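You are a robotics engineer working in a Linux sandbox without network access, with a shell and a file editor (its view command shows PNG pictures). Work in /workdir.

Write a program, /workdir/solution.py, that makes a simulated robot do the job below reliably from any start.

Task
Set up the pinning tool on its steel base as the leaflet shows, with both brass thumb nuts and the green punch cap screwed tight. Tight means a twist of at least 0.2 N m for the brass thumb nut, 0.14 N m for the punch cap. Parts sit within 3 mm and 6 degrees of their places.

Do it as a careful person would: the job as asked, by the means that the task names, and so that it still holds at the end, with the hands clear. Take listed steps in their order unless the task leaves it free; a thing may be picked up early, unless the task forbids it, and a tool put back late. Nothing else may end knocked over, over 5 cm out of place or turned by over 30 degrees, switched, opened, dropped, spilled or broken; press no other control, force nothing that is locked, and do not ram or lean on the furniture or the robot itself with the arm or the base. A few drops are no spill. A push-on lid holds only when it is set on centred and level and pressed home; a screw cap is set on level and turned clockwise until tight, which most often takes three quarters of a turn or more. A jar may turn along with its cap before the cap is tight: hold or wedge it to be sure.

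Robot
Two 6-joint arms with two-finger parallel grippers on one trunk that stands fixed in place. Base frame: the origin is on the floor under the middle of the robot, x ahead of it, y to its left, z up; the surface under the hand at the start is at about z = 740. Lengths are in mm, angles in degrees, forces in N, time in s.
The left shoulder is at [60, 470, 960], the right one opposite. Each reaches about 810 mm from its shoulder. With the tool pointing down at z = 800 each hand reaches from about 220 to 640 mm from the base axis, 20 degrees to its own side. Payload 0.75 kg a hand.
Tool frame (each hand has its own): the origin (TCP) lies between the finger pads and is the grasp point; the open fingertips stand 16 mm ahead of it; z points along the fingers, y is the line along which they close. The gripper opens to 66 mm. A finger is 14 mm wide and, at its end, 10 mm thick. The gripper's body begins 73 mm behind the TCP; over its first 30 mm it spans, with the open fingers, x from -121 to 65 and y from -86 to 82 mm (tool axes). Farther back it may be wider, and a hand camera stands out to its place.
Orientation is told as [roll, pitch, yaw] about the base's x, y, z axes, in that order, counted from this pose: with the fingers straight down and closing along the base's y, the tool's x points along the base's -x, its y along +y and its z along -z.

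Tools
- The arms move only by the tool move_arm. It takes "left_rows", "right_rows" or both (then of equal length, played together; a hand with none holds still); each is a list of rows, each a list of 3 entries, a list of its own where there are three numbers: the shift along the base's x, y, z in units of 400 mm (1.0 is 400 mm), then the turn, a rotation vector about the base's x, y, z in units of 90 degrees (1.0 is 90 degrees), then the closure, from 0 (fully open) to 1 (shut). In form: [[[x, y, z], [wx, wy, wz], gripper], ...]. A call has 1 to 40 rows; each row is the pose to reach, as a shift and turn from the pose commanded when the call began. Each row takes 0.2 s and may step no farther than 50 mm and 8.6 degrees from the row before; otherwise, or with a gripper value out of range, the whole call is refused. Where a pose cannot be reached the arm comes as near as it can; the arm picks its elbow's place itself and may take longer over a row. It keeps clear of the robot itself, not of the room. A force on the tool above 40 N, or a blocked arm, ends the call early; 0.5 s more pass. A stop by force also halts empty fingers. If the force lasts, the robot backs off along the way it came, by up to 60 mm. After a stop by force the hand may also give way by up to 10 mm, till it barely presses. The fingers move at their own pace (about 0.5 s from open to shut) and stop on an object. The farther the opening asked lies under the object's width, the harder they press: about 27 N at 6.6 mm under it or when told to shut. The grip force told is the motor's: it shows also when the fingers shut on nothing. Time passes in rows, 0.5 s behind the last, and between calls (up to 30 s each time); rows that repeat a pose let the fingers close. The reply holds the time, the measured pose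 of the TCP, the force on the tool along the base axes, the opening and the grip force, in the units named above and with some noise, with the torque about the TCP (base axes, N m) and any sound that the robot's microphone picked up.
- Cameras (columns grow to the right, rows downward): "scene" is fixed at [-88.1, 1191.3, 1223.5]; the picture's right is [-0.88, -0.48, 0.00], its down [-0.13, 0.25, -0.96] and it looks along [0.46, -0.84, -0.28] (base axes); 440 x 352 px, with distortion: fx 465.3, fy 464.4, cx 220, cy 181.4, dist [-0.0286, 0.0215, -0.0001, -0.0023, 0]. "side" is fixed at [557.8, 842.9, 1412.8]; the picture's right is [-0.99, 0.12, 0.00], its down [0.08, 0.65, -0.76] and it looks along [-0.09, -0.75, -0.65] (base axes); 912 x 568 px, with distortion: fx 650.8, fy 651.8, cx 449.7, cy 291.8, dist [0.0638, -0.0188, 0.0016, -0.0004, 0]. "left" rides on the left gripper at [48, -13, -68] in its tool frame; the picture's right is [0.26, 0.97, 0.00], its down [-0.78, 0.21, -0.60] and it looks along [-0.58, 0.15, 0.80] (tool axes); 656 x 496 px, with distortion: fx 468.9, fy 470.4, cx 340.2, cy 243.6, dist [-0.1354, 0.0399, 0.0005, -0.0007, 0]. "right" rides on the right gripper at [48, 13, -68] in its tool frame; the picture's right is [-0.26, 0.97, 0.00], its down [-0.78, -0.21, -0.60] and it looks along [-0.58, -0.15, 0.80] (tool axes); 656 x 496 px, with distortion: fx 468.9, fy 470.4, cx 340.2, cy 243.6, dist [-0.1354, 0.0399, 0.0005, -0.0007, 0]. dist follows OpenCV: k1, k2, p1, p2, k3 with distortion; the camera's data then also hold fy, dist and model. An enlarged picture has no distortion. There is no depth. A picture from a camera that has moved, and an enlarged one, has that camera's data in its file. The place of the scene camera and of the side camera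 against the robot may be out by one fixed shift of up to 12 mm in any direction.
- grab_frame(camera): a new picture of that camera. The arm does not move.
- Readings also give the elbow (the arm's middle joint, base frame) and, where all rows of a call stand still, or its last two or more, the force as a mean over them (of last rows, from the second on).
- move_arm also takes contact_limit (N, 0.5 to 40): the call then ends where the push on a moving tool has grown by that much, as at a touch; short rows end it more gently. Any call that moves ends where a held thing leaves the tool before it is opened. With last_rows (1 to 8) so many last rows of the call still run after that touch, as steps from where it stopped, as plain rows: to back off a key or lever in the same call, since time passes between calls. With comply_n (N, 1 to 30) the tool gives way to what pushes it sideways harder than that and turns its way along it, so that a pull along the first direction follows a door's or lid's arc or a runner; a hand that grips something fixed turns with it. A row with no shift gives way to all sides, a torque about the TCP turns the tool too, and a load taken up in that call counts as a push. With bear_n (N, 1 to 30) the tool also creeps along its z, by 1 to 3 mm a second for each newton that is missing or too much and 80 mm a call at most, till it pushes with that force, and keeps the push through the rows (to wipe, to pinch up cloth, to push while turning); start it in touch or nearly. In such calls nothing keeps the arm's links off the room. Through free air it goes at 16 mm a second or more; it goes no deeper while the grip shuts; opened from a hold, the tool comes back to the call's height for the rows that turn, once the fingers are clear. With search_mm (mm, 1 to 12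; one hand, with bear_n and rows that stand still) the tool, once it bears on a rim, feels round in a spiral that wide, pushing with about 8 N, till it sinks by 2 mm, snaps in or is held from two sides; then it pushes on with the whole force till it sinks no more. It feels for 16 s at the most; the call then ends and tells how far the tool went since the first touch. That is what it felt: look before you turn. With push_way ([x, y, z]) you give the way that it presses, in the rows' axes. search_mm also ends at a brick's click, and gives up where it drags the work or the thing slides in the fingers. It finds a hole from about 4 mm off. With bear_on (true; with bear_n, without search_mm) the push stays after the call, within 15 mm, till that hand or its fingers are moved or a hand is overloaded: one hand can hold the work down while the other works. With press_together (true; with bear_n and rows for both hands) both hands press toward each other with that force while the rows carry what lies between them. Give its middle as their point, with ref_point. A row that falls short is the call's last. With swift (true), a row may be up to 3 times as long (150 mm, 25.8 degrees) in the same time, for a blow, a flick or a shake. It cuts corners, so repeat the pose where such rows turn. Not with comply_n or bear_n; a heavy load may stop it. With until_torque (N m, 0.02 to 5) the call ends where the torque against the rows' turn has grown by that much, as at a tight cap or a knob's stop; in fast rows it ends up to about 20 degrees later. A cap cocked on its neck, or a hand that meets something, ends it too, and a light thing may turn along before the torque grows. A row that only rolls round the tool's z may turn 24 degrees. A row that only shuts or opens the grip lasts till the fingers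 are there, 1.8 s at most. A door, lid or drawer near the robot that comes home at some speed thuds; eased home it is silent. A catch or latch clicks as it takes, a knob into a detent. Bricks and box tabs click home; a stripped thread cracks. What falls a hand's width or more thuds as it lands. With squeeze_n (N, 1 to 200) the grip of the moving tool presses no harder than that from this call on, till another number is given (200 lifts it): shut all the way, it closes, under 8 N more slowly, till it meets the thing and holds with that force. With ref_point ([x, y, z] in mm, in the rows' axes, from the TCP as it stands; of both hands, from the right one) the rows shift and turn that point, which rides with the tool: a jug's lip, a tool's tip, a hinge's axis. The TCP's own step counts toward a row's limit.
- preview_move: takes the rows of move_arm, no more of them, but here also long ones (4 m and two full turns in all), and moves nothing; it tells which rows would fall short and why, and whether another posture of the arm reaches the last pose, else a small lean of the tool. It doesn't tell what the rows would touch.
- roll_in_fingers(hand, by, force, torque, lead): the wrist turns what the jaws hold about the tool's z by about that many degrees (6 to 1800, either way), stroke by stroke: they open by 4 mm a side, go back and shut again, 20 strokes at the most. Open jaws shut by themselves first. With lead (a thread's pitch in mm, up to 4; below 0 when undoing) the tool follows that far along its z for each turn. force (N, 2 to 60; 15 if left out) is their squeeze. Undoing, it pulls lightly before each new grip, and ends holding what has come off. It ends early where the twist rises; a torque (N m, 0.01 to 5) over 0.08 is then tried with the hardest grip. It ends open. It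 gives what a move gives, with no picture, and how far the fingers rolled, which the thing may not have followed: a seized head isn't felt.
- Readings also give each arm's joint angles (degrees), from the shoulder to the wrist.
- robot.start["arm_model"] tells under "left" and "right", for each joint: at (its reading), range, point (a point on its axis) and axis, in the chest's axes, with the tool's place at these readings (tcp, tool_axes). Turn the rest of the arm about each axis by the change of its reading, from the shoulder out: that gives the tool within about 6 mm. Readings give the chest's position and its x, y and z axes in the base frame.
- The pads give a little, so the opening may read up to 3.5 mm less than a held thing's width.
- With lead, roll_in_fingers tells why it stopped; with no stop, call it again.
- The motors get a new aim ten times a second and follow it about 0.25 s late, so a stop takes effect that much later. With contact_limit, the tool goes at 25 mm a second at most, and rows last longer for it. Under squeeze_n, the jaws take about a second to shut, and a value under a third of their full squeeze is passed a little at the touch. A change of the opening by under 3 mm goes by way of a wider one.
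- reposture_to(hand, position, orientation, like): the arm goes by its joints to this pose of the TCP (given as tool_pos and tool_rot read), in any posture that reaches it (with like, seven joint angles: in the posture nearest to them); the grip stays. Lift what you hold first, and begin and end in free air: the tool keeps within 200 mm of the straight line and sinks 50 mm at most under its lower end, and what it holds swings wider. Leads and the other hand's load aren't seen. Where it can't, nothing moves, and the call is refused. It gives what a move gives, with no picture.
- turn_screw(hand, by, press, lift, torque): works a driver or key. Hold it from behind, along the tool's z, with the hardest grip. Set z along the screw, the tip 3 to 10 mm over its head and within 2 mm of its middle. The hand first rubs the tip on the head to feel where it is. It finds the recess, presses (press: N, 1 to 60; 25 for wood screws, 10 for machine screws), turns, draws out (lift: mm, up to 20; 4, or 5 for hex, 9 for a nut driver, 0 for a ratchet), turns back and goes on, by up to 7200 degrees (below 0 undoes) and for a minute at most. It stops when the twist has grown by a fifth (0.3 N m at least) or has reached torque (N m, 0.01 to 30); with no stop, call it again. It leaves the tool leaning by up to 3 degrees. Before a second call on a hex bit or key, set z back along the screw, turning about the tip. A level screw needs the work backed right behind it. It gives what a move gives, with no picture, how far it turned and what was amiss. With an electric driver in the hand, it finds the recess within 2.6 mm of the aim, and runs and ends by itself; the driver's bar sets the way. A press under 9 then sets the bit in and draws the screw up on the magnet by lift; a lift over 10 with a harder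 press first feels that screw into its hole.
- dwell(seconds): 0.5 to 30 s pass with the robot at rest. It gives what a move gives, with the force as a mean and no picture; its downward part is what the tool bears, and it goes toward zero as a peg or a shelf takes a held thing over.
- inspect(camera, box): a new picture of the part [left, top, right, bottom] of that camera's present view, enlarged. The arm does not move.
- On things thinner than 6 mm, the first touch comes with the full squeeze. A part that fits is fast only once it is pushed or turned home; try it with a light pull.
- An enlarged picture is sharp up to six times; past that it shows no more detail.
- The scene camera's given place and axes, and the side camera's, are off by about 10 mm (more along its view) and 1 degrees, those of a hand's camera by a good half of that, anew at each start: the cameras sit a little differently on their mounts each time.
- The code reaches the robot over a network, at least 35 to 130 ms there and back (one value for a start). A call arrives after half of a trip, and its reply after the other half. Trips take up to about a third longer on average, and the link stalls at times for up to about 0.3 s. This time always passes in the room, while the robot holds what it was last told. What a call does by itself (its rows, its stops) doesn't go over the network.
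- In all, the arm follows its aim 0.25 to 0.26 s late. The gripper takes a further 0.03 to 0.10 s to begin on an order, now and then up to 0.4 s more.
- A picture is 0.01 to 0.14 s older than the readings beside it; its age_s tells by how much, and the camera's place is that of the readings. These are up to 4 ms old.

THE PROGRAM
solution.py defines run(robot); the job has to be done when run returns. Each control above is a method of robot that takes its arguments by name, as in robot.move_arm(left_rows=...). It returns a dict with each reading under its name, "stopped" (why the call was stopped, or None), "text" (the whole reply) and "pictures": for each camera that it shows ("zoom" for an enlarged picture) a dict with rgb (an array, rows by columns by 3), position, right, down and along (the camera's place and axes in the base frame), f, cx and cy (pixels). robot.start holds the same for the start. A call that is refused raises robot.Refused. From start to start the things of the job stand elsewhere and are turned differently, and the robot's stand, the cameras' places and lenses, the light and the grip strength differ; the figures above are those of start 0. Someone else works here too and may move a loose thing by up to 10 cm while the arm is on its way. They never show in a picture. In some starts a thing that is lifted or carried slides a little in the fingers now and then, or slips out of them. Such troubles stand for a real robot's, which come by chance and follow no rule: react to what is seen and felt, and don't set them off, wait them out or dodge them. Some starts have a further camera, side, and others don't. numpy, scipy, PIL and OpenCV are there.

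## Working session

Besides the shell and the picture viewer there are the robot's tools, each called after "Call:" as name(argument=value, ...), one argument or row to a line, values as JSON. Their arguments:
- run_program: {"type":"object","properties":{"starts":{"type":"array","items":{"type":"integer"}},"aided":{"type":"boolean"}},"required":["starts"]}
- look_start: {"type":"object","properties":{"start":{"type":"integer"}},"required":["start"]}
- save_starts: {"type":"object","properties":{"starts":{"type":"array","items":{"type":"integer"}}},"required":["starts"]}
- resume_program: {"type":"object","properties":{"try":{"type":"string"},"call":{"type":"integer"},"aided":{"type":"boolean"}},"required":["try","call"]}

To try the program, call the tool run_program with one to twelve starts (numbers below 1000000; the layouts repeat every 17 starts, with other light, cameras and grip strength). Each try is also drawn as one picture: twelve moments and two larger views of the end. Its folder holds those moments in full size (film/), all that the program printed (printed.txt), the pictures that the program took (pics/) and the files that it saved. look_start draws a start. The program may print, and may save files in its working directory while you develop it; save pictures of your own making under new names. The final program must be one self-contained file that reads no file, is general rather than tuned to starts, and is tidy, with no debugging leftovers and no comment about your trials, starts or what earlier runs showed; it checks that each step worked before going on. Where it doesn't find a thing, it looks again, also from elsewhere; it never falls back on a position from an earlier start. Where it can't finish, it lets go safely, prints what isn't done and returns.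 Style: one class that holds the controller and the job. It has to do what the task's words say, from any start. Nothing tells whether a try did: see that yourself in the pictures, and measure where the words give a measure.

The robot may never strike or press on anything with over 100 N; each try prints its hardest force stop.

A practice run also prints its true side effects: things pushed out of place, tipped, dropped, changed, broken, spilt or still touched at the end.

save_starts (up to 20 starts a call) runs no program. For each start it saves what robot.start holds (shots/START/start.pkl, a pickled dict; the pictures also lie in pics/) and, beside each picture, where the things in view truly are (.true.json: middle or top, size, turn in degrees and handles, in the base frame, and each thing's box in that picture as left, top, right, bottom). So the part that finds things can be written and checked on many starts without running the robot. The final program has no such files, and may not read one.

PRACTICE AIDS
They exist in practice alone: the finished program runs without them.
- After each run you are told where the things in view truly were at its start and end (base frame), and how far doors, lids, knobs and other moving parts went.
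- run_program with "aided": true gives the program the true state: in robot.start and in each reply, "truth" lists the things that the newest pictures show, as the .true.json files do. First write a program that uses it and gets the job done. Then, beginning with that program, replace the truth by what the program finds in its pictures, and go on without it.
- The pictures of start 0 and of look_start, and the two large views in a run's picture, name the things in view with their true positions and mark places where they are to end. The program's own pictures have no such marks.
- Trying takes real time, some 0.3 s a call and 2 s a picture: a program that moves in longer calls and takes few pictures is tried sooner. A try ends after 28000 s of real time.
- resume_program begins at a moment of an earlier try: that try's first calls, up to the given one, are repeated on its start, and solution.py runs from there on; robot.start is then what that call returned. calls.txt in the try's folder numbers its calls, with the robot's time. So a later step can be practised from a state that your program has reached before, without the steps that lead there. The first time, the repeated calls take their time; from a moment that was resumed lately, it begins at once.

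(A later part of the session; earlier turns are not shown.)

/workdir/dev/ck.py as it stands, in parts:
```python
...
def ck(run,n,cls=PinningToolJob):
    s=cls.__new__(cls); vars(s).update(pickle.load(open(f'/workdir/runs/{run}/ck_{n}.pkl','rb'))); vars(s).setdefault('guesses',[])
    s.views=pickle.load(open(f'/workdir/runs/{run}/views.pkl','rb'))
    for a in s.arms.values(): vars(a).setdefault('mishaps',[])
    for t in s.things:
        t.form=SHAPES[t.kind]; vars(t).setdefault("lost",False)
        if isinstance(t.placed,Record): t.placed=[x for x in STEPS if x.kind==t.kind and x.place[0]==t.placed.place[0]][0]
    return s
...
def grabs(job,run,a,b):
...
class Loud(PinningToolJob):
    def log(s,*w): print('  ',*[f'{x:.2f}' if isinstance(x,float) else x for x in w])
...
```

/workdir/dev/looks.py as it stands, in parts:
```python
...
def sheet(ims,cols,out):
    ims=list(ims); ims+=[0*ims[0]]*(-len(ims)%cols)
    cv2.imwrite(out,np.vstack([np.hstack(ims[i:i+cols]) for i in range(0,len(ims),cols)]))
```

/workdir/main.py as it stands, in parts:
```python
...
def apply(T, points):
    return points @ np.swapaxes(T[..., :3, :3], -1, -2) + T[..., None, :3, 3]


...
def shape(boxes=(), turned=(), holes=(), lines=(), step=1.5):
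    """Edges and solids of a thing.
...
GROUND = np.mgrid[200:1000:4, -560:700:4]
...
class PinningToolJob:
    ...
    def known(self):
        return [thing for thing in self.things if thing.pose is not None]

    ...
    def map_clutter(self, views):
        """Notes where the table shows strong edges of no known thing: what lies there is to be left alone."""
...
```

```bash
cd /workdir; cat src/h_work.py
```

```text
    # ------------------------------------------------------------ taking and setting down

    def look(self, hand, thing, *doubts, slides=()):
        """Takes a picture and refines the estimate; tells whether the thing is where it is thought to be."""
        sinking = -own_axes(self.place_of(thing))[:, 2]
        doubts = [(0 * sinking, doubt) for doubt in doubts] + [(slide * sinking, doubts[0]) for slide in slides]
        self.absorb(self.take_view(hand), {thing.name: doubts})
        self.log("look", {other.name: round(other.score, 2) for other in self.known() if other.score})
        return thing.score > GOOD_FIT

    def look_at_loose(self, hand, thing):
        own = own_axes(thing.pose)
        return self.look(hand, thing, own @ spread(4, 0.1, 0.3, 6) @ own.T, own @ spread(6, 2, 2, 14) @ own.T)

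    def room_to_slide(self, thing):
        """How far a held part can sink before it leaves the fingers."""
        top = apply(self.place_of(thing), thing.form.edges[:, :3])[:, 2].max()
        return top - apply(self.tool(thing.holder), 16 * Z[None])[0, 2]

    def look_at_held(self, thing):
        """Measures a part in the fingers; it may have slid, even till they have shut on a narrower piece of it."""
        for point, _, width, *_ in GRIPS[thing.kind] + SPARE_GRIPS.get(thing.kind, []):
            if abs(self.arms[thing.holder].width - width) < 3 and width < thing.taken.width - 6:
                thing.pose = pose(-apply(thing.pose, np.array([point]))[0] * Y) @ thing.pose
                thing.taken.width = width
        return self.look(thing.holder, thing, self.in_fingers(thing, [2.5, 0.1, 2.5], [1, 6, 1]),
                         self.in_fingers(thing, [5, 0.1, 5], [3, 16, 3]),
                         slides=np.arange(6, self.room_to_slide(thing) + 3, 6))

    def look_at_work(self, thing):
        """Makes sure that the held part is in the fingers and that the base has stayed in its place."""
        if not self.look_at_held(thing):
            raise RuntimeError(f"the {thing.name} is not seen in the fingers")
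        if self.of("base")[0].doubted:
            raise RuntimeError("the base is not where it was")

    @staticmethod
    def in_fingers(thing, shifts, turns):
        """Covariance of a held part's pose for shifts and turns (degrees) along the tool's axes, about the pads."""
        own = adjoint(inv(thing.pose) @ pose(9 * Z))
        return own @ np.diag(np.r_[shifts, np.radians(turns)] ** 2) @ own.T

    def take_hold(self, hand, thing, option):
        """Makes the part ride with the tool; the shut fingers have centred and squared it."""
        held = inv(self.tool(hand)) @ thing.pose
        point, across = apply(held, option.point[None])[0], held[:3, :3] @ option.grip[:3, 1]
        if option.axis is None:
            across = Y - held[:3, 2] * held[1, 2]
        held = pose(point * [1, 0, 1], np.cross(across / norm(across), Y)) @ pose(-point) @ held
        thing.pose, thing.holder, self.arms[hand].held = held, hand, thing
        self.derive(thing, held, 0, self.in_fingers(thing, [0.7, 0.25, 0.6], [0.7, 1.2, 0.7]))

    def close_on(self, hand, thing, T, width, tolerance):
        """Brings the open fingers round a part and shuts them."""
        opening = self.arms[hand].width
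        self.slide(hand, T)
        self.learn(hand)
        self.steer(hand, T, tolerance, 10 * Z)
        gripped = self.set_fingers(hand, 0, rows=5)
        self.log("gripped", thing.name, gripped, width)
        if not -4.5 < gripped - width < 2:
            self.let_go(hand, opening)
            thing.doubted = True
            raise RuntimeError(f"the fingers did not close on the {thing.name}")

    def approach(self, thing, option):
        """Looks at a part from near by and grips it."""
        hand = option.hand
        self.travel(hand, thing.pose @ option.grip @ pose(-STANDOFF * Z), option.opening)
        for near in (False, True):
            if near:
                T = thing.pose @ option.grip @ pose(-16 * Z)
                self.slide(hand, T)
                self.learn(hand)
                self.steer(hand, T, 2, 10 * Z)
            if not self.look_at_loose(hand, thing):
                thing.doubted = True
                raise RuntimeError(f"the {thing.name} is not where it was")
        self.close_on(hand, thing, thing.pose @ option.grip, option.width, 1.2)

    def fetch(self, thing, option):
        """Grips a part and lifts it."""
        hand = option.hand
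        self.set_down(thing, thing.pose @ option.flip, spread(0, 0, 0, 0), thing)
        self.approach(thing, option)
        thing.taken = varied(option, stage=thing.pose)
        self.take_hold(hand, thing, option)
        heights = np.arange(18, 90, 6)
        lifted = np.array([raised(self.place_of(thing), height) for height in heights])
        free = heights[np.argmax(self.clearance(lifted, part_balls(thing.form)) > 0)]
        self.slide(hand, raised(self.tool(hand), free + 8), pace=10)
        self.learn(hand)

    def let_go(self, hand, opening):
        """Opens the fingers and lifts the hand clear."""
        arm = self.arms[hand]
        if arm.held:
            thing, T = arm.held, self.place_of(arm.held)
            thing.holder = arm.held = None
            self.set_down(thing, T, spread(0.7, 0.7, 1, 1))
        self.set_fingers(hand, opening)
        self.slide(hand, raised(self.tool(hand), 30))
        self.learn(hand)

    def lower(self, thing, goal, force, stride):
        """Feeds a held part straight down to a position, pushing harder where it sticks; gives what is left to go."""
        hand, push = thing.holder, 0
        arm, end = self.arms[hand], pose(goal[:3, 3] - self.place_of(thing)[:3, 3]) @ self.tool(hand)
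        left = self.place_of(thing)[2, 3] - goal[2, 3]
        while left > 1 + push / 6 and push <= force:
            step = min(left, stride)
            aim = self.joints_for(hand, raised(end, left - step))
            aim = np.where(np.abs(aim - arm.q) < np.radians([0.15, 0, 0, 0.4, 0, 0.4]), arm.q, aim)
            reply = self.drive(hand, [aim], 4 + push, push)
            before, left = left, self.place_of(thing)[2, 3] - goal[2, 3]
            self.log("  lower", push, left, (self.place_of(thing) - goal)[:2, 3], reply[hand + "_ft_force"])
            push += 3 * (before - left < 0.35 * step)
        return left

    def hover(self, thing, goal, height):
        """The tool's pose that holds the part at this height over a goal pose."""
        return raised(goal, height) @ inv(thing.pose)

    def stage(self, thing, option):
        """Sets the held part down on the mat."""
        hand, height = thing.holder, max(28, self.room_to_slide(thing) + 6)
        self.travel(hand, self.hover(thing, option.stage, height))
        if self.look_at_held(thing):
            self.slide(hand, self.hover(thing, option.stage, 12))
            self.learn(hand)
            self.steer(hand, self.hover(thing, option.stage, 12), 3)
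        self.lower(thing, raised(option.stage, -2), 0, 6)
        self.bear(hand, 0)
        place = self.place_of(thing)[:3, 3] - option.stage[:3, 3]
        self.let_go(hand, option.opening)
        self.set_down(thing, pose(place * [1, 1, 0]) @ option.stage, spread(1, 0.1, 0.1, 2))

    # ------------------------------------------------------------ fitting

    def seat_of(self, step):
        """Where a step's part is to go; springs and bar are aimed at the tops of the pillars as they stand."""
        T = self.of(step.support)[0].pose @ pose(step.place)
        if step.kind in ("spring", "bar"):
            tops = sorted((apply(pillar.pose, 85 * Z[None])[0] for pillar in self.of("pillar")),
                          key=lambda top: (top - T[:3, 3]) @ T[:3, 0])
            if step.kind == "spring":
                T[:2, 3] = tops[int(step.place[0] > 0)][:2]
            else:
                way = tops[1] - tops[0]
                T = pose([*np.mean(tops, 0)[:2], T[2, 3]], np.arctan2(way[1], way[0]) * Z)
        return T

    def engage(self, thing, step, turn):
        """Brings the held part over its pin or hole and feels it in; tells whether it went all the way down."""
        hand = thing.holder
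        self.look_at_work(thing)
        for height in (13, 4):
            T = self.hover(thing, self.seat_of(step) @ turn, step.entries[0] + height)
            self.slide(hand, T, pace=8)
            self.learn(hand)
            self.steer(hand, T, 2.5, thing.pose[:3, 3], 2)
        self.look_at_work(thing)
        seat = self.seat_of(step) @ turn
        for entry in step.entries:
            self.align(hand, self.hover(thing, seat, entry + 4), thing.pose[:3, 3])
            self.log("seat", seat[:3, 3], "part", untwist(inv(seat) @ self.place_of(thing)) * [1, 1, 1, 57, 57, 57])
            if self.lower(thing, raised(seat, max(entry - 6, step.release)), 6, 5) > 3:
                return False
        return self.lower(thing, raised(seat, step.release - 0.5), 9, 12) < 3.5

    def misplacement(self, thing, step):
        """How far a part is from its place: sideways, upward, and in degrees."""
        seat = self.of(step.support)[0].pose @ pose(step.place)
        errors = np.array([untwist(inv(seat @ turn) @ thing.pose) for turn in SYMMETRIES[step.kind]])
        error = errors[norm(errors[:, 3:]).argmin()]
        if not thing.form.round:
            return norm(error[:2]), error[2], norm(error[3:]) / DEG
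        top = error[:3] + np.cross(error[3:], thing.form.size[2] * Z)
        return min(norm(error[:2]), norm(top[:2])), error[2], norm(error[3:5]) / DEG

    def insert(self, thing, step, option):
        """Fits the held part, lets go of it and checks by sight that it sits in its place."""
        hand, support, option.grip = thing.holder, self.of(step.support)[0], inv(thing.pose)
        turns = SYMMETRIES[step.kind]
        turn = turns[self.goal_costs(thing, option, raised(self.seat_of(step), step.release) @ turns).argmin()]
        height = step.entries[0] + max(24, self.room_to_slide(thing))
        self.travel(hand, self.hover(thing, self.seat_of(step) @ turn, height))
        for feel in FEELS:
            if self.engage(thing, step, feel @ turn):
                break
            rise = self.seat_of(step)[2, 3] + step.entries[0] + 18 - self.place_of(thing)[2, 3]
            self.slide(hand, raised(self.tool(hand), rise), pace=8)
            self.learn(hand)
            self.jog()
        else:
            raise RuntimeError(f"the {thing.name} does not go in")
        self.bear(hand, 0)
        held, rest = inv(support.pose) @ self.place_of(thing), step.release * (step.kind in SCREWS)
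        self.log("seated", thing.name, held[:3, 3])
        self.let_go(hand, option.width + RELEASE)
        seat = raised(support.pose @ pose(step.place), rest) @ spin(Z, np.arctan2(held[1, 0], held[0, 0]) / DEG)
        self.set_down(thing, seat, spread(0.5, 0.7, 0.7, 2), support)
        thing.placed = step
        self.check_place(hand, thing)

    def sits(self, thing, step):
        """Whether a part is in its place; a nut or cap may still stand on the top of its thread."""
        aside, above, degrees = self.misplacement(thing, step)
        askew = 8 if step.kind in ("spring", "punch") else 5.5
        return aside < 3 and degrees < askew and -3 < above < 2.8 + step.release * (step.kind in SCREWS)

    def check_place(self, hand, thing):
        """Makes sure by sight, if need be from elsewhere too, that a part sits in its place."""
        support = self.of(thing.placed.support)[0]
        place = inv(support.pose) @ thing.pose
        stations = self.stations(middle_of(thing.form, thing.pose), thing.form.radius)[:2]
        doubts = spread(0.5, 6, 2, 4), spread(4, 6, 12, 10)
        self.jog()
        while not (self.look(hand, thing, *doubts) and self.sits(thing, thing.placed)):
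            self.log("unsure", thing.name, thing.score > GOOD_FIT, *self.misplacement(thing, thing.placed))
            if not stations:
                thing.placed, thing.doubted = None, thing.score < GOOD_FIT
                raise RuntimeError(f"the {thing.name} does not sit in its place")
            self.set_down(thing, support.pose @ place, spread(0.5, 0.7, 0.7, 2), support)
            hand = stations[0].hand
            self.travel(hand, stations.pop(0).tool, OPEN)
        self.log("placed", thing.name, thing.score > GOOD_FIT, *self.misplacement(thing, thing.placed))
        return hand

    def sweep(self, hand, tools, **options):
        """Moves each joint by as much as it changes along these poses of the tool."""
        joints = self.joints_for(hand, tools)
        return self.drive(hand, self.arms[hand].q + joints[1:] - joints[0], **options)

    def twist_felt(self, hand, reply):
        return -np.dot(reply[hand + "_wrist_torque"], self.tool_reading(reply, hand)[:3, 2])

    def wring(self, hand, tools, enough):
        """Turns on in small steps till the wrist feels enough twist; gives the most that it felt."""
        most = 0
        for step in range(min(len(tools) - 1, 14)):
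            most = max(most, self.twist_felt(hand, self.sweep(hand, tools[step:step + 2], until_torque=1)))
            self.log("  wring", step, most, self.arms[hand].width)
            if most > enough:
                break
        return most

    def reach_for_screw(self, thing, step, height, end=0):
        """Takes a hand over a nut or cap, at the start or the end of a stroke; gives the hand and the stroke."""
        plan = self.plan_strokes(thing, self.seat_of(step))
        if not np.isfinite(plan.cost):
            raise RuntimeError(f"the {thing.name} cannot be turned from any side")
        self.travel(plan.hand, raised(self.seat_of(step), height + 25) @ plan.grips[end], SCREWS[thing.kind].opening)
        self.look(plan.hand, thing, spread(0.5, 3, 2, 4))
        return plan.hand, plan.grips

    def tighten(self, thing, step):
        """Turns a nut or cap that stands on its thread, stroke by stroke, till it has taken the twist asked for."""
        screw, support = SCREWS[thing.kind], self.of(step.support)[0]
        height = np.clip(self.misplacement(thing, step)[1], 0, 10)
        hand, grips = self.reach_for_screw(thing, step, height)
        frictions, twists, snug = [0.07], [0], False
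        for stroke in range(650 // len(grips)):
            heights = np.linspace(height, max(height - len(grips) / 30, 0), len(grips))
            tools = np.array([raised(self.seat_of(step), z) @ grip for z, grip in zip(heights, grips)])
            self.close_on(hand, thing, tools[0], screw.width, 2.2)
            before = inv(self.seat_of(step)) @ self.tool(hand) @ inv(grips[0])  # DEV
            if snug:
                friction = np.median(frictions)
                twists.append(self.wring(hand, tools, 1.4 * screw.tight + friction) - friction)
                snug = twists[-1] > 0.5 * screw.tight
            else:
                reply = self.sweep(hand, tools, until_torque=0.8 * screw.tight)
                snug = bool(reply["stopped"])
                frictions += [] if snug else [self.twist_felt(hand, reply)]
            self.log("stroke", stroke, height, before[:3, 3], frictions[-1], twists)
            self.set_fingers(hand, screw.opening, rows=2)
            if max(twists) > 1.3 * screw.tight or sum(twist > 0.5 * screw.tight for twist in twists) > 3:
                break
            height, done = heights[-1], norm(self.joints_for(hand, tools) - self.arms[hand].q).argmin()
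            self.drive(hand, self.joints_for(hand, raised(self.seat_of(step), height + 8) @ grips[done::-1]))
            self.learn(hand)
            if stroke % 5 == 4:
                self.jog()
                self.set_down(thing, raised(self.seat_of(step), height), spread(0.4, 2, 0.7, 2), support)
                self.look(hand, thing, spread(0.5, 3, 2, 4))
                self.log("progress", self.misplacement(thing, step))
        self.let_go(hand, screw.opening)
        self.set_down(thing, self.seat_of(step), spread(0.4, 1, 0.7, 2), support)
        self.log("tightened", thing.name, twists)
        hand = self.check_place(hand, thing)
        if max(twists) < screw.tight or self.misplacement(thing, step)[1] > 2.8:
            raise RuntimeError(f"the {thing.name} is not tight")
        return hand

    def check_clamp(self, hand, nut):
        """If the clamp under a tight nut has swung, slackens the nut and turns the clamp back into line."""
        clamp = min(self.of("clamp"), key=lambda clamp: norm(clamp.pose[:3, 3] - nut.pose[:3, 3]))
        self.look(hand, clamp, spread(0.4, 0.2, 0.5, 5), spread(0.4, 0.2, 0.5, 15))
        self.log("clamp", clamp.score, self.misplacement(clamp, clamp.placed))
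        if self.misplacement(clamp, clamp.placed)[2] < 4:
            return
        hand, grips = self.reach_for_screw(nut, nut.placed, 0, -1)
        tools, screw = self.seat_of(nut.placed) @ grips[::-1], SCREWS["nut"]
        self.close_on(hand, nut, tools[0], screw.width, 2.2)
        self.sweep(hand, tools)
        self.let_go(hand, screw.opening)
        for option in [option for option in self.picks(clamp, clamp.pose) if option.axis is X][:1]:
            self.approach(clamp, option)
            seat = max(self.seat_of(clamp.placed) @ SYMMETRIES["clamp"], key=lambda T: T[:3, 0] @ clamp.pose[:3, 0])
            self.sweep(option.hand, np.array([clamp.pose, seat]) @ option.grip)
            self.let_go(option.hand, option.opening)
            self.set_down(clamp, seat, spread(0.5, 0.3, 0.5, 3), self.of("base")[0])
        raise RuntimeError(f"the {clamp.name} had swung")

    # ------------------------------------------------------------ the job

    def recover(self):
        """After a mishap: notes what a hand has lost, sets down what it still holds, and doubts a base near by."""
        base = self.of("base")[0]
        for hand, arm in self.arms.items():
            thing = arm.held
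            arm.mishaps.append(self.tool(hand))
            base.doubted |= bool(thing) and norm(self.place_of(thing)[:3, 3] - base.pose[:3, 3]) < 130
            if thing and self.set_fingers(hand, 0) < 3:
                here, there = self.place_of(thing)[:2, 3], thing.taken.stage[:2, 3]
                thing.whereabouts = np.r_[here + (there - here) * 60 / max(norm(there - here), 120), self.table]
                thing.pose = thing.holder = arm.held = None
            if self.tool(hand)[2, 3] < self.table + 150:
                self.slide(hand, raised(self.tool(hand), 30))
            if arm.held:
                self.look_at_held(thing)
                option = self.plan_shift(thing, [varied(thing.taken, flip=UPRIGHT, grip=inv(thing.pose))])
                self.stage(thing, option if np.isfinite(option.total) else thing.taken)

    def let_down(self):
        """Lowers what a hand still holds, just where it is, till it touches, and lets go of it."""
        for hand, arm in self.arms.items():
            thing = arm.held
            if thing:
                self.lower(thing, pose([*self.place_of(thing)[:2, 3], self.table - 20]), 0, 6)
                self.bear(hand, 0)
                thing.doubted = True
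                self.let_go(hand, thing.taken.opening)

    def persist(self, action, *arguments):
        """Carries out an action, trying again after each of a few mishaps."""
        for attempt in range(PATIENCE):
            try:
                return action(*arguments)
            except self.troubles as trouble:
                self.log("TROUBLE", trouble, type(trouble) is not RuntimeError and __import__("traceback").format_exc() or "")
                for remedy in (self.recover, self.recover, self.let_down, self.let_down):
                    with suppress(*self.troubles):
                        remedy()
                        break
                if attempt == PATIENCE - 1 or any(arm.held for arm in self.arms.values()):
                    raise

    def check_base(self):
        """Looks at a base that may have been moved, and if need be finds it anew with all that is on it."""
        base = self.of("base")[0]
        self.jog()
        for station in self.stations(middle_of(base.form, base.pose), base.form.radius)[:2]:
            self.travel(station.hand, station.tool, OPEN)
            if self.look(station.hand, base) and base.score > 0.65:
                return
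        riders, last = [(thing, inv(base.pose) @ thing.pose) for thing in self.things if thing.placed], base.pose
        self.search(base)
        if base.pose is None:
            base.pose, base.doubted = last, True
            raise RuntimeError("the base is not found")
        for thing, place in riders:
            self.set_down(thing, base.pose @ place, spread(0.3, 0.3, 0.5, 1), base)

    def search_lost(self, kind):
        """Looks again for the things that were not where they should be, and for those of this kind not yet found."""
        if self.of("base")[0].doubted:
            self.check_base()
        for thing in self.things:
            lost = thing.kind == kind if thing.pose is None else thing.doubted
            if lost and thing.kind in GRIPS and not thing.placed:
                self.search(thing)

    def place_part(self, step):
        """Brings a loose part of the step's kind to its place, by way of the mat if need be."""
        for _ in range(5):
            self.search_lost(step.kind)
            goals = raised(self.seat_of(step), step.release) @ SYMMETRIES[step.kind]
            loose = [thing for thing in self.of(step.kind) if not thing.placed and thing.pose is not None]
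            if not loose:
                raise RuntimeError(f"the {step.kind} is not found")
            for thing in loose:
                if self.sits(thing, step):
                    thing.placed = step
                    return
            thing = min(loose, key=lambda thing: self.plan_carry(thing, thing.pose, goals).total)
            option = self.plan(thing, goals)
            if not np.isfinite(option.total):
                thing, option = self.plan_clearing(thing)
            self.log("plan", thing.name, option.hand, option.total, option.stage is not None, np.degrees(self.joints_for(option.hand, thing.pose @ option.flip @ option.grip)))
            self.fetch(thing, option)
            if option.stage is None:
                return self.insert(thing, step, option)
            self.stage(thing, option)
        raise RuntimeError(f"the {step.kind} cannot be brought to its place")

    def do_step(self, step):
        if not any(thing.placed is step for thing in self.things):
            self.place_part(step)
        thing = next(thing for thing in self.things if thing.placed is step)
        if step.kind in SCREWS:
            hand = self.tighten(thing, step)
            if step.kind == "nut":
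                self.check_clamp(hand, thing)

    def move_early(self, thing):
        """Moves a part to a free spot if the half-built tool would wall it in."""
        self.search_lost(thing.kind)
        option = thing.pose is not None and self.plan_early_move(thing)
        if option:
            self.log("early", thing.name, option.hand, option.total, option.stage[:2, 3])
            self.fetch(thing, option)
            self.stage(thing, option)

    def withdraw(self):
        """Sets down anything still held and takes both hands away from the work."""
        self.let_down()
        for hand in HANDS:
            self.park(hand)

    def run(self):
        steps = list(STEPS)
        try:
            self.start_arms()
            self.persist(self.survey)
            for thing in self.things:
                if thing.kind in GRIPS:
                    self.persist(self.move_early, thing)
            while steps:
                self.persist(self.do_step, steps[0])
                steps.pop(0)
        except self.troubles as trouble:
            print(f"Stopped: {trouble}. Not done: {', '.join(step.kind for step in steps)}.")
        try:
            self.persist(self.withdraw)
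        except self.troubles as trouble:
            print(f"The hands are not clear: {trouble}.")


def run(robot):
    PinningToolJob(robot).run()
```

```bash
cd /workdir/dev; cat clut.py; cat ck.py; ls ../runs | grep "^029\|^027" | tr '\n' ' '; ls -la /tmp/main_old.py
```

```text
from ck import *
from looks import sheet
ims=[]
GR=np.mgrid[200:800:4,-560:640:4]
for r in sys.argv[1:]:
    n=int([l for l in open(f'/workdir/runs/{r}/log.txt') if 'CHECKPOINT survey' in l][0].split()[0])
    job=ck(r,n,Loud); V=grabs(job,r,0,n); t0=time.time()
    points=np.c_[GR.reshape(2,-1).T,np.full(GR[0].size,job.table+5)]
    marks,shown=np.zeros((2,len(points)))
    for v in V:
        seen=apply(inv(job.camera(v)[0]),points); px=project(v,seen)
        clear=in_picture(v,px)&(seen[:,2]>20)&(norm(seen)<450)
        clear[clear]=~job.cover(v,(),5)(seen[clear])
        e=np.uint8(v.field[...,0]+v.field[...,2]>0.11**2)
        e=cv2.dilate(e,np.ones((7,7)))
        marks[clear]+=e[px[clear,1].astype(int),px[clear,0].astype(int)]; shown+=clear
    m=(marks/(shown+.5)).reshape(GR[0].shape); print(time.time()-t0)
    im=cv2.cvtColor(np.uint8(255*m),8); im[shown.reshape(m.shape)==0]=(90,0,0)
    ims.append(cv2.resize(im[::-1,::-1],None,fx=3,fy=3,interpolation=0))
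sheet(ims,2,'/tmp/m.png')
from off import *
import os
def ck(run,n,cls=PinningToolJob):
    s=cls.__new__(cls); vars(s).update(pickle.load(open(f'/workdir/runs/{run}/ck_{n}.pkl','rb'))); vars(s).setdefault('guesses',[])
    s.views=pickle.load(open(f'/workdir/runs/{run}/views.pkl','rb'))
    for a in s.arms.values(): vars(a).setdefault('mishaps',[])
    for t in s.things:
        t.form=SHAPES[t.kind]; vars(t).setdefault("lost",False)
        if isinstance(t.placed,Record): t.placed=[x for x in STEPS if x.kind==t.kind and x.place[0]==t.placed.place[0]][0]
    return s
def desc(job,t,p):
    if not p or not np.isfinite(getattr(p,'total',0)): return 'X'
    return f"{p.hand[0]}{np.degrees(np.arccos(-(t.pose@p.grip)[2,2])):.0f}:{p.cost:.0f}/{getattr(p,'total',0):.0f}{'' if getattr(p,'stage',None) is None else '>'+str(p.stage[:2,3].astype(int))}"
def grabs(job,run,a,b):
    L=readlog(f'/workdir/runs/{run}'); fs=sorted((f for f in glob.glob(f'/workdir/runs/{run}/pics/*.png') if '/000_' not in f),key=lambda f:int(os.path.basename(f).split('_')[0]))
    k=len(fs)-sum(d['name']=='grab_frame' for d in L); V=[]
    for d in L[1:]:
        for h in HANDS:
            if h+'_width' in d and d['n']<=b: job.arms[h].width=d[h+'_width']
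        if d['name']=='grab_frame':
            if a<=d['n']<=b:
                for c,p in d['pics'].items():
                    rgb=cv2.imread(fs[k])[...,::-1].copy(); v=job.make_view(c,dict(p,rgb=rgb)); v.rgb=rgb; v.n=d['n']; V.append(v)
            k+=1
    return V
class Loud(PinningToolJob):
    def log(s,*w): print('  ',*[f'{x:.2f}' if isinstance(x,float) else x for x in w])
def desc(job,t,p):
    if not p or not np.isfinite(getattr(p,'total',0)): return 'X'
    return f"{p.hand[0]}{np.degrees(np.arccos(-(t.pose@p.flip@p.grip)[2,2])):.0f}{'' if p.axis is None else 'e'}:{p.cost:.0f}/{getattr(p,'total',0):.0f}{'' if getattr(p,'stage',None) is None else '>'+str(p.stage[:2,3].astype(int))+'t%d'%round(np.degrees(np.arccos(np.clip(p.stage[2,2],-1,1))))}"
027_start34 027_start35 027_start37 027_start39 027_start40 027_start43 027_start44 027_start45 027_start46 027_start47 027_start49 027_start50 029_start70 029_start71 029_start72 029_start73 029_start74 029_start75 029_start76 029_start77 029_start78 029_start79 029_start80 029_start81 -rw-r--r-- 1 agent agent 111934 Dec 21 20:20 /tmp/main_old.py
```

```bash
cd /workdir/dev; cat > clut3.py <<'E'
from ck import *
from looks import sheet
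ims=[]
for r in sys.argv[1:]:
    n=int([l for l in open(f'/workdir/runs/{r}/log.txt') if 'CHECKPOINT survey' in l][0].split()[0])
    job=ck(r,n); V=grabs(job,r,0,n); job.map_clutter(V)
    m=job.clutter
    im=cv2.cvtColor(np.uint8(255*np.clip(m,0,1)),8); im[(m>0.15)&(m<0.35)]=(0,120,120)
    im=cv2.resize(im,None,fx=3,fy=3,interpolation=0)
    for t in job.known():
        if t.kind=='leaflet': continue
        p=apply(t.pose,t.form.edges[:,:3])[:,:2]; c=((p-GROUND[:,0,0])/4*3+1).astype(int)
        for a,b in c:
            if 0<=a<im.shape[0] and 0<=b<im.shape[1]: im[a,b]=(0,0,255)
    ims.append(np.ascontiguousarray(im[:420,80:][::-1,::-1]))
sheet(ims,2,'/tmp/m.png')
E
python3 clut3.py 027_start34 027_start35 029_start77 027_start43 && echo ok
```

```text
ok
```

View /tmp/m.png

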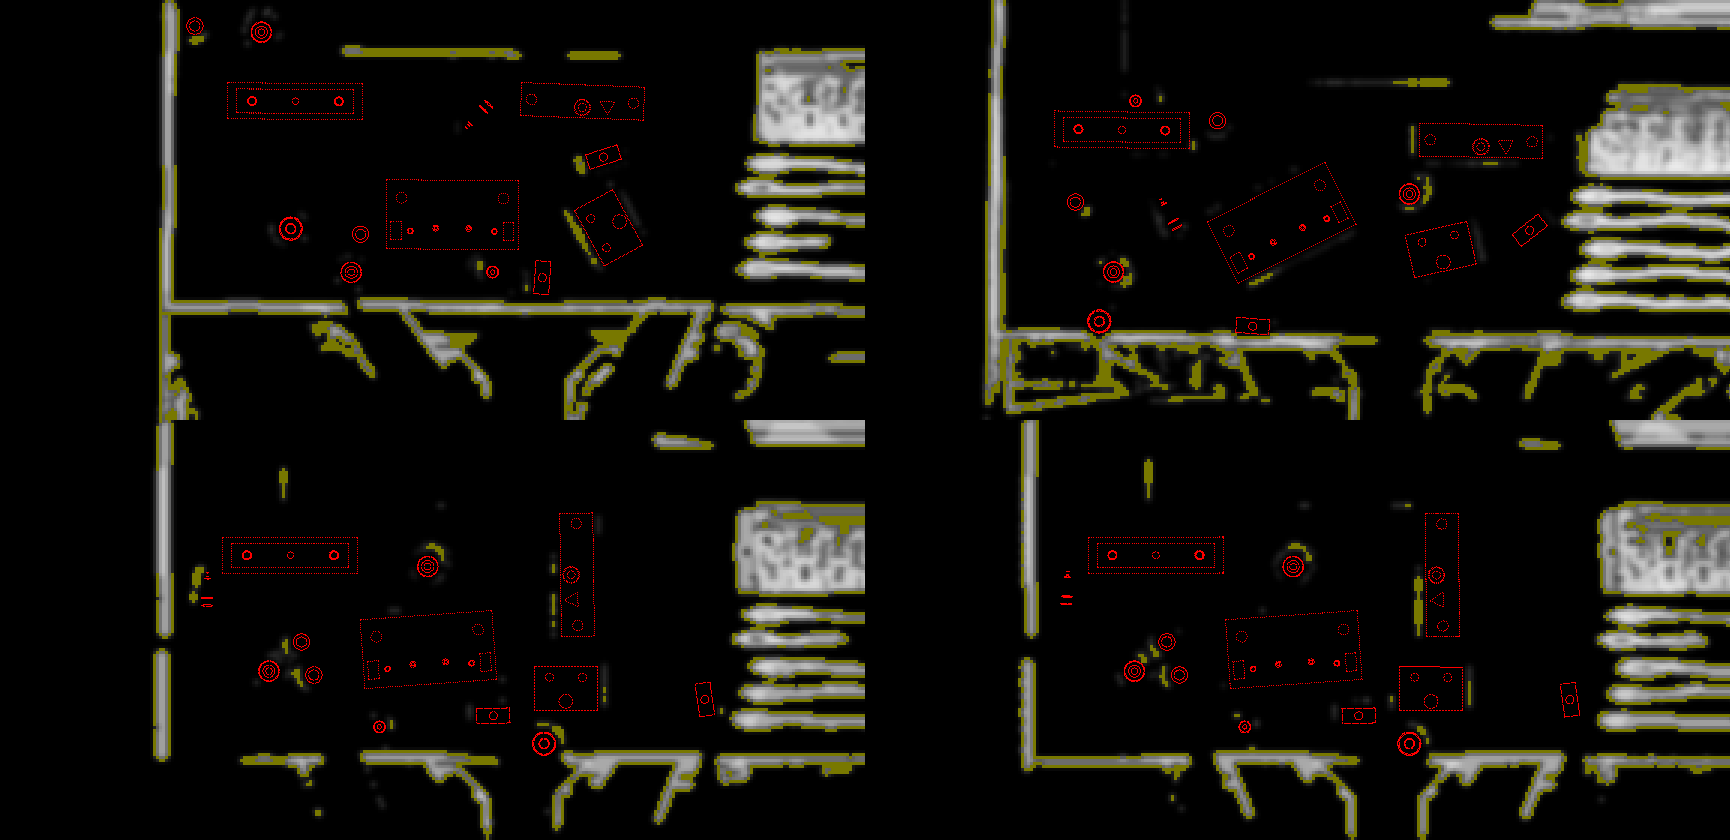

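```bash
cd /workdir/dev; grep -n "TROUBLE\|INJECT\|CHAOS\|plan \|early\|confirm" ../runs/029_start77/log.txt | cut -c1-200 | head -60
```

```text
32:35 plan nest left 9.09 False [-53.24  62.79  45.26 -13.01  59.89  41.81]
40:45 CHAOS nest 0.28
44:46 TROUBLE the left arm was stopped: fake drop 
53:58 confirm nest [409.11 -28.35 745.91] 2 [((409.0), (-29.0), (746.0), (1.0), True, (0.9), (0.96), 2), ((409.0), (-29.0), (746.0), (1.0), False, (0.9), (0.96), 2), ((409.0), (-29.0), (746.0), (1.0),
57:58 plan nest left 7.74 False [-53.9   58.63  52.93  -3.78  56.94   8.37]
80:79 plan bush left 4.86 False [-43.32  24.66 118.85  -1.04  24.9   -1.86]
87:86 CHAOS bush 0.17
90:87 TROUBLE the left arm was stopped: fake drop 
98:98 confirm bush [351.85 190.74 750.58] 2 [((351.0), (191.0), (751.0), (1.0), True, (0.88), (0.98), 2), ((351.0), (191.0), (751.0), (1.0), True, (0.88), (0.98), 2), ((351.0), (191.0), (751.0), (1.0)
102:98 plan bush left 5.20 False [-46.64  28.09 111.35   9.46  37.35 -67.26]
127:121 plan clamp 2 left 1.87 False [-53.19  47.56  74.99  -4.87  54.69  36.93]
135:129 CHAOS slide clamp 2 4.67
154:144 plan clamp 1 right 7.22 False [28.71 48.2  80.35 12.56 81.96 16.01]
163:156 CHAOS clamp 1 0.25
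166:157 TROUBLE the right arm was stopped: fake drop 
174:168 confirm clamp 1 [ 351.46 -260.04  742.08] 2 [((352.0), (-260.0), (743.0), (1.0), True, (0.96), (1.0), 2), ((352.0), (-260.0), (743.0), (1.0), True, (0.96), (1.0), 2), ((352.0), (-260.0), (743.
178:168 plan clamp 1 right 7.28 False [28.17 42.46 92.67 13.85 75.22 15.87]
213:200 plan nut 2 left 0.44 False [-19.07  29.19 111.92  -2.04  39.31  53.27]
220:207 CHAOS nut 2 0.21
223:208 TROUBLE the left arm was stopped: fake drop 
233:219 confirm nut 2 [405.87 346.95 746.61] 2 [((405.0), (347.0), (747.0), (1.0), True, (0.88), (0.93), 2), ((405.0), (347.0), (747.0), (1.0), True, (0.87), (0.93), 2), ((405.0), (347.0), (747.0), (1
239:223 confirm punch [533.09 422.84 745.37] 2 [((535.0), (430.0), (745.0), (0.1), True, (0.85), (1.0), 2), ((535.0), (430.0), (745.0), (0.1), True, (0.85), (1.0), 2), ((535.0), (430.0), (745.0), (0.1
243:223 plan nut 2 left 0.63 False [-18.76  26.98 116.62  -2.05  36.82 -72.43]
266:244 plan nut 1 left 1.03 False [-33.83  58.24  53.36  -0.89  56.8   -4.03]
274:256 CHAOS letdown nut 1
275:256 TROUBLE fake letdown 
291:275 confirm nut 1 [341.89  40.51 747.18] 2 [((341.0), (42.0), (747.0), (1.0), True, (0.88), (0.96), 2), ((341.0), (42.0), (747.0), (1.0), True, (0.88), (0.97), 2), ((341.0), (42.0), (747.0), (1.0)
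295:275 plan nut 1 left 0.51 False [-56.89  49.5   70.53  -0.02  63.91  26.44]
330:306 plan pillar 2 left 0.07 False [-10.3   44.82  68.89  -1.98  66.74  -4.04]
337:316 CHAOS pillar 2 0.85
340:317 TROUBLE the left arm was stopped: fake drop 
350:330 confirm pillar 2 [430.61 288.5  815.21] 2 []
353:334 confirm pillar 2 [486.73 191.08 778.58] 2 []
360:344 confirm pillar 2 [434.88 223.45 781.97] 2 [((435.0), (224.0), (781.0), (1.0), True, (0.79), (0.79), 2), ((435.0), (224.0), (781.0), (1.0), True, (0.79), (0.79), 2), ((435.0), (224.0), (782.0),
364:344 plan pillar 1 left 0.65 False [-22.39  49.24  60.32  -0.78  66.97 -16.59]
372:352 CHAOS unseen pillar 1
373:352 TROUBLE fake unseen 
389:370 plan pillar 2 left 0.88 False [-34.46  32.6   93.45   2.4   55.98  65.21]
415:393 plan pillar 1 left 0.50 False [-53.14  39.93  79.72  -6.08  53.49  27.39]
438:414 plan spring 1 left 1.77 False [-21.68  35.81  94.88  -4.39  53.24 -25.88]
445:424 CHAOS spring 1 0.33
449:425 TROUBLE the left arm was stopped: fake drop 
457:435 confirm spring 1 [474.69 325.32 750.33] 2 [((475.0), (326.0), (750.0), (-0.0), True, (0.7), (0.94), 2), ((475.0), (325.0), (750.0), (-0.0), True, (0.7), (0.94), 2), ((475.0), (325.0), (750.0),
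461:435 plan spring 2 left 1.70 False [-27.23  29.73 106.89  -2.11  43.73   3.07]
469:443 CHAOS letdown spring 2
470:443 TROUBLE fake letdown 
487:463 confirm spring 2 [339.4   38.45 759.92] 2 [((340.0), (39.0), (760.0), (1.0), True, (0.92), (1.0), 2), ((340.0), (39.0), (760.0), (1.0), True, (0.91), (1.0), 2), ((340.0), (39.0), (760.0), (1.0
491:463 plan spring 2 left 1.73 False [-57.13  48.32  69.95  -0.04  65.68  26.3 ]
520:494 plan spring 1 left 13.90 False [ -0.09  43.94  94.3  -47.23  62.31 -46.07]
552:528 plan bar right 7.76 True [ 42.81  62.87  45.71 -14.55  57.7   48.84]
567:550 plan bar left 4.15 False [-50.25  61.78  49.16 -21.17  52.09  49.81]
576:561 CHAOS back bar
577:561 TROUBLE fake back 
589:575 plan bar left 6.63 False [-54.58  60.96  49.59  -4.19  49.88   6.82]
618:605 plan punch left 6.48 False [ -5.78  31.21 111.45   5.61  18.02 -12.73]
627:616 CHAOS punch 0.66
631:617 TROUBLE the left arm was stopped: fake drop 
639:628 confirm punch [405.82 303.22 744.87] 2 [((406.0), (303.0), (745.0), (0.1), True, (0.76), (0.96), 2), ((406.0), (303.0), (745.0), (0.1), True, (0.76), (0.96), 2), ((406.0), (303.0), (745.0), (0
643:628 plan punch left 8.40 False [ -16.97   25.68  120.79  -23.83   29.64 -100.17]
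666:648 plan cap left 1.06 False [-61.26  54.14  60.68  -1.87  61.55  -0.99]
```

```bash
cd /workdir/dev; grep -n "TROUBLE\|INJECT\|CHAOS\|plan \|early\|confirm" ../runs/029_start77/log.txt | cut -c1-200 | tail -n +61; tail -5 ../runs/029_start77/printed.txt
```

```text
673:657 CHAOS cap 0.00
676:658 TROUBLE the left arm was stopped: fake drop 
687:672 confirm cap [326.85 -26.86 757.81] 2 [((327.0), (-27.0), (758.0), (1.0), True, (0.88), (0.97), 2), ((327.0), (-27.0), (758.0), (1.0), True, (0.88), (0.97), 2), ((327.0), (-27.0), (758.0), (1.0
691:672 plan cap left 1.14 False [-62.2   55.73  57.53   1.71  64.98 -57.48]
```

```bash
cd /workdir/dev; sed -n 490,552p ../runs/029_start77/log.txt | cut -c1-170; ls ../runs/029_start77 | head -30
```

```text
463 CHECKPOINT search t 956.10 cpu 252.13 MB 318
463 plan spring 2 left 1.73 False [-57.13  48.32  69.95  -0.04  65.68  26.3 ]
463 travel left [340.18  34.04 822.73] 0 0 5.06
465 look {'base': (0.91), 'spring 2': (0.94), 'cap': (0.85)}
467 steer 1 0.70
468 look {'base': (0.88), 'spring 2': (0.9), 'cap': (0.83)}
473 steer 4 2.40
474 gripped spring 2 20.90 21.80
475 travel left [469.77 198.28 885.61] 0 40 0.80
477 look {'rack': (0.69), 'base': (0.91), 'nut 2': (0.73), 'pillar 2': (0.74), 'spring 2': (0.85), 'punch': (0.56)}
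478 steer 0 2.02
479 steer 0 1.30
480 look {'rack': (0.73), 'base': (0.92), 'nut 2': (0.79), 'pillar 2': (0.84), 'spring 2': (0.84), 'punch': (0.53)}
480   align 0 [-0.89  0.3 ] 1.26
481   align 1 [-0.41 -0.52] 0.68
481 seat [469.15 197.41 759.54] part [-0.14 -0.76 74.68 -0.12  0.21 -0.22]
482   lower 0 7.08 [0.32 0.27] [0.7, -0.4, 0.3]
483   lower 0 3.69 [0.44 0.52] [0.0, -1.0, 0.0]
484   lower 0 0.69 [-0.1   0.92] [-0.9, 0.5, 0.5]
485   lower 0 53.41 [0.95 0.59] [-0.5, -0.1, 0.8]
486   lower 0 42.12 [0.32 1.17] [0.6, 0.4, 0.7]
487   lower 0 30.03 [1.09 0.74] [0.1, 0.7, 0.6]
488   lower 0 19.04 [1.1  1.28] [-0.5, -1.4, -0.1]
489   lower 0 7.48 [0.16 1.02] [-0.2, 0.1, 0.5]
490   lower 0 0.48 [-0.51  0.82] [-1.5, 0.8, 2.1]
491 seated spring 2 [-69.06  21.18  20.16]
494 look {'rack': (0.78), 'base': (0.9), 'nest': (0.98), 'clamp 2': (0.77), 'nut 2': (0.83), 'pillar 2': (0.8), 'spring 1': (0.88), 'spring 2': (0.73), 'punch': (0.58)}
494 placed spring 2 True 0.49 -0.13 0.62
494 TRUTH [('base', [450.0, 127.0, 768.0], -86.0, 0, [740.0, 796.0]), ('spring', [473.0, 324.0, 750.0], 165.0, 90, [736.0, 765.0]), ('spring', [467.0, 196.0, 780.0], -114
494 CHECKPOINT spring-68 t 1011.80 cpu 260.33 MB 318
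494 plan spring 1 left 13.90 False [ -0.09  43.94  94.3  -47.23  62.31 -46.07]
494 travel left [486.42 371.07 795.29] 170 100 -0.01
496 look {'rack': (0.92), 'spring 1': (0.61), 'punch': (0.23)}
497 steer 0 0.99
498 look {'rack': (0.75), 'spring 1': (0.58)}
503 steer 4 1.22
504 gripped spring 1 21.10 21.80
505 travel left [481.67  68.64 888.41] 0 40 0.67
508 look {'spring 1': (0.57), 'bar': (0.78)}
509 steer 0 0.84
510 steer 0 0.52
511 look {'spring 1': (0.57), 'bar': (0.76), 'cap': (0.91)}
511   align 0 [-0.67 -1.03] -0.69
512   align 1 [0.48 0.99] -1.11
513   align 2 [0.24 0.36] -1.71
513 seat [478.66  62.27 759.55] part [ 0.38  0.12 72.29 -0.16 -0.07 -0.06]
514   lower 0 3.80 [ 0.61 -0.1 ] [0.0, -1.1, 0.0]
515   lower 0 1.80 [1.11 0.26] [-3.6, 1.8, -0.3]
516   lower 0 1.00 [0.79 0.86] [-3.7, 2.7, 0.3]
517   lower 0 54.21 [1.05 2.16] [0.3, -0.7, 0.6]
518   lower 0 42.62 [2.21 1.15] [-2.3, 2.0, 0.0]
519   lower 0 31.46 [1.54 1.25] [0.4, -0.2, 0.4]
520   lower 0 20.08 [0.94 1.14] [-4.9, 0.9, 1.4]
521   lower 0 8.50 [0.78 0.85] [-2.7, 0.0, 1.7]
522   lower 0 1.81 [0.89 0.58] [-2.8, 0.5, 1.0]
523   lower 0 1.72 [0.96 0.22] [-0.7, -0.1, 0.8]
524   lower 3 1.74 [1.06 0.11] [3.1, -2.3, 3.5]
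525 seated spring 1 [67.66 23.09 21.34]
528 look {'base': (0.86), 'clamp 1': (0.78), 'nut 1': (0.72), 'pillar 1': (0.72), 'spring 1': (0.59), 'bar': (0.69), 'cap': (0.92)}
528 placed spring 1 True 0.71 -0.29 0.48
528 TRUTH [('base', [450.0, 127.0, 768.0], -86.0, 0, [740.0, 796.0]), ('spring', [477.0, 61.0, 780.0], 9.0, 0, [760.0, 800.0]), ('spring', [467.0, 196.0, 780.0], -114.0, 
528 CHECKPOINT spring68 t 1065.40 cpu 265.72 MB 318
528 plan bar right 7.76 True [ 42.81  62.87  45.71 -14.55  57.7   48.84]
calls.txt
ck_121.pkl
ck_144.pkl
ck_157.pkl
ck_168.pkl
ck_200.pkl
ck_208.pkl
ck_219.pkl
ck_223.pkl
ck_244.pkl
ck_256.pkl
ck_275.pkl
ck_306.pkl
ck_317.pkl
ck_344.pkl
ck_35.pkl
ck_352.pkl
ck_393.pkl
ck_414.pkl
ck_425.pkl
ck_435.pkl
ck_443.pkl
ck_46.pkl
ck_463.pkl
ck_494.pkl
ck_528.pkl
ck_561.pkl
ck_58.pkl
ck_605.pkl
ck_617.pkl
```

```bash
cd /workdir/dev; cat sum.sh; ./sum.sh 029 2>&1 | cut -c1-220 | grep -v "fake" | head -70; grep -n "gripped" ../runs/029_start77/log.txt | cut -c1-100
```

```text
#!/bin/bash
# sum.sh RUN : troubles and searches
for d in /workdir/runs/$1_start*; do echo "== $(basename $d) $(grep CHECKPOINT $d/log.txt | tail -1 | cut -d' ' -f1,3-)"; grep "TROUBLE\|GAVEUP\|SHOVE\|unsure\|Traceback\|TEXT\|SEARCH.*None${2:+\|$2}" $d/log.txt | grep -v "fake drop\|stopped in row\|the twist\|torque" | sed -e 's/np.float64//g; s/[()]//g; s/\.0,/,/g; s/  */ /g; s/array//g' | cut -c1-${W:-140} | head -${N:-16}; done
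== 029_start70 1145 end t 3785.70 cpu 1701.79 MB 475
60 TEXT ['heard: thud']
250 TEXT ['heard: thud']
398 TROUBLE the pillar 1 is not where it was 
442 TEXT ['heard: thud']
491 TEXT ['heard: thud']
599 TEXT ['heard: thud, thud']
720 SEARCH punch None
720 TROUBLE the punch is not found 
843 SEARCH punch None
843 TROUBLE the punch is not found 
971 SEARCH punch None
971 TROUBLE the punch is not found 
1090 SEARCH punch None
== 029_start71 732 end t 1407.00 cpu 295.89 MB 366
== 029_start72 502 end t 1082.30 cpu 290.18 MB 364
291 TROUBLE the nut 1 is not where it was 
382 TEXT ['heard: thud']
464 TROUBLE the fingers did not close on the pillar 2 
478 TROUBLE the fingers did not close on the pillar 2 
489 TROUBLE the fingers did not close on the pillar 2 
500 TROUBLE the fingers did not close on the pillar 2 
501 GAVEUP the fingers did not close on the pillar 2
== 029_start73 464 end t 1365.20 cpu 483.62 MB 503
155 SEARCH nest None
155 TROUBLE the nest is not found 
261 SEARCH nest None
261 TROUBLE the nest is not found 
365 SEARCH nest None
365 TROUBLE the nest is not found 
463 SEARCH nest None
463 TROUBLE the nest is not found 
463 GAVEUP the nest is not found
== 029_start74 771 end t 1262.10 cpu 247.46 MB 297
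47 TEXT ['heard: thud']
436 TEXT ['heard: thud']
727 TROUBLE the cap does not go in 
== 029_start75 949 end t 2176.10 cpu 625.71 MB 479
45 TEXT ['heard: thud']
126 SEARCH cap None
663 TROUBLE the bar is out of reach 
759 SEARCH bar None
759 TROUBLE the bar is not found 
853 SEARCH bar None
853 TROUBLE the bar is not found 
947 TROUBLE the bar is not where it was 
948 GAVEUP the bar is not where it was
== 029_start76 692 end t 1307.30 cpu 298.64 MB 299
637 TEXT ['heard: thud']
== 029_start77 734 end t 1454.10 cpu 333.34 MB 318
46 TEXT ['heard: thud']
197 unsure clamp 1 True 1.55 -3.13 4.10
425 TEXT ['heard: thud']
617 TEXT ['heard: thud']
== 029_start78 716 end t 1332.90 cpu 300.44 MB 301
43 TROUBLE the nest is not where it was 
== 029_start79 765 end t 1476.30 cpu 326.39 MB 294
275 TEXT ['heard: thud']
487 TEXT ['heard: thud']
510 TEXT ['heard: thud']
== 029_start80 998 end t 2349.40 cpu 767.30 MB 485
491 SEARCH nut 1 None
491 TROUBLE the nut is not found 
583 SEARCH nut 1 None
583 TROUBLE the nut is not found 
677 SEARCH nut 1 None
677 TROUBLE the nut is not found 
677 GAVEUP the nut is not found
958 TEXT ['heard: thud']
== 029_start81 514 end t 1180.80 cpu 303.12 MB 311
39:44 gripped nest 57.50 58
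64:65 gripped nest 57.60 58
86:85 gripped bush 14.50 16
108:105 gripped bush 14.50 16
134:128 gripped clamp 2 19.40 20
162:155 gripped clamp 1 19.60 20
185:178 gripped clamp 1 19.40 20
219:206 gripped nut 2 26.20 27.60
249:230 gripped nut 2 26.40 27.60
272:254 gripped nut 1 25.80 27.60
301:281 gripped nut 1 26.00 27.60
336:315 gripped pillar 2 11.10 12
370:350 gripped pillar 1 11.00 12
395:376 gripped pillar 2 11.10 12
421:399 gripped pillar 1 11.10 12
444:423 gripped spring 1 20.60 21.80
467:441 gripped spring 2 20.30 21.80
497:474 gripped spring 2 20.90 21.80
526:504 gripped spring 1 21.10 21.80
559:539 gripped bar 43.90 44
574:559 gripped bar 43.70 44
595:585 gripped bar 44.10 44
626:615 gripped punch 13.60 14.80
649:634 gripped punch 13.70 14.80
672:656 gripped cap 30.40 31.60
698:679 gripped cap 30.00 31.60
```

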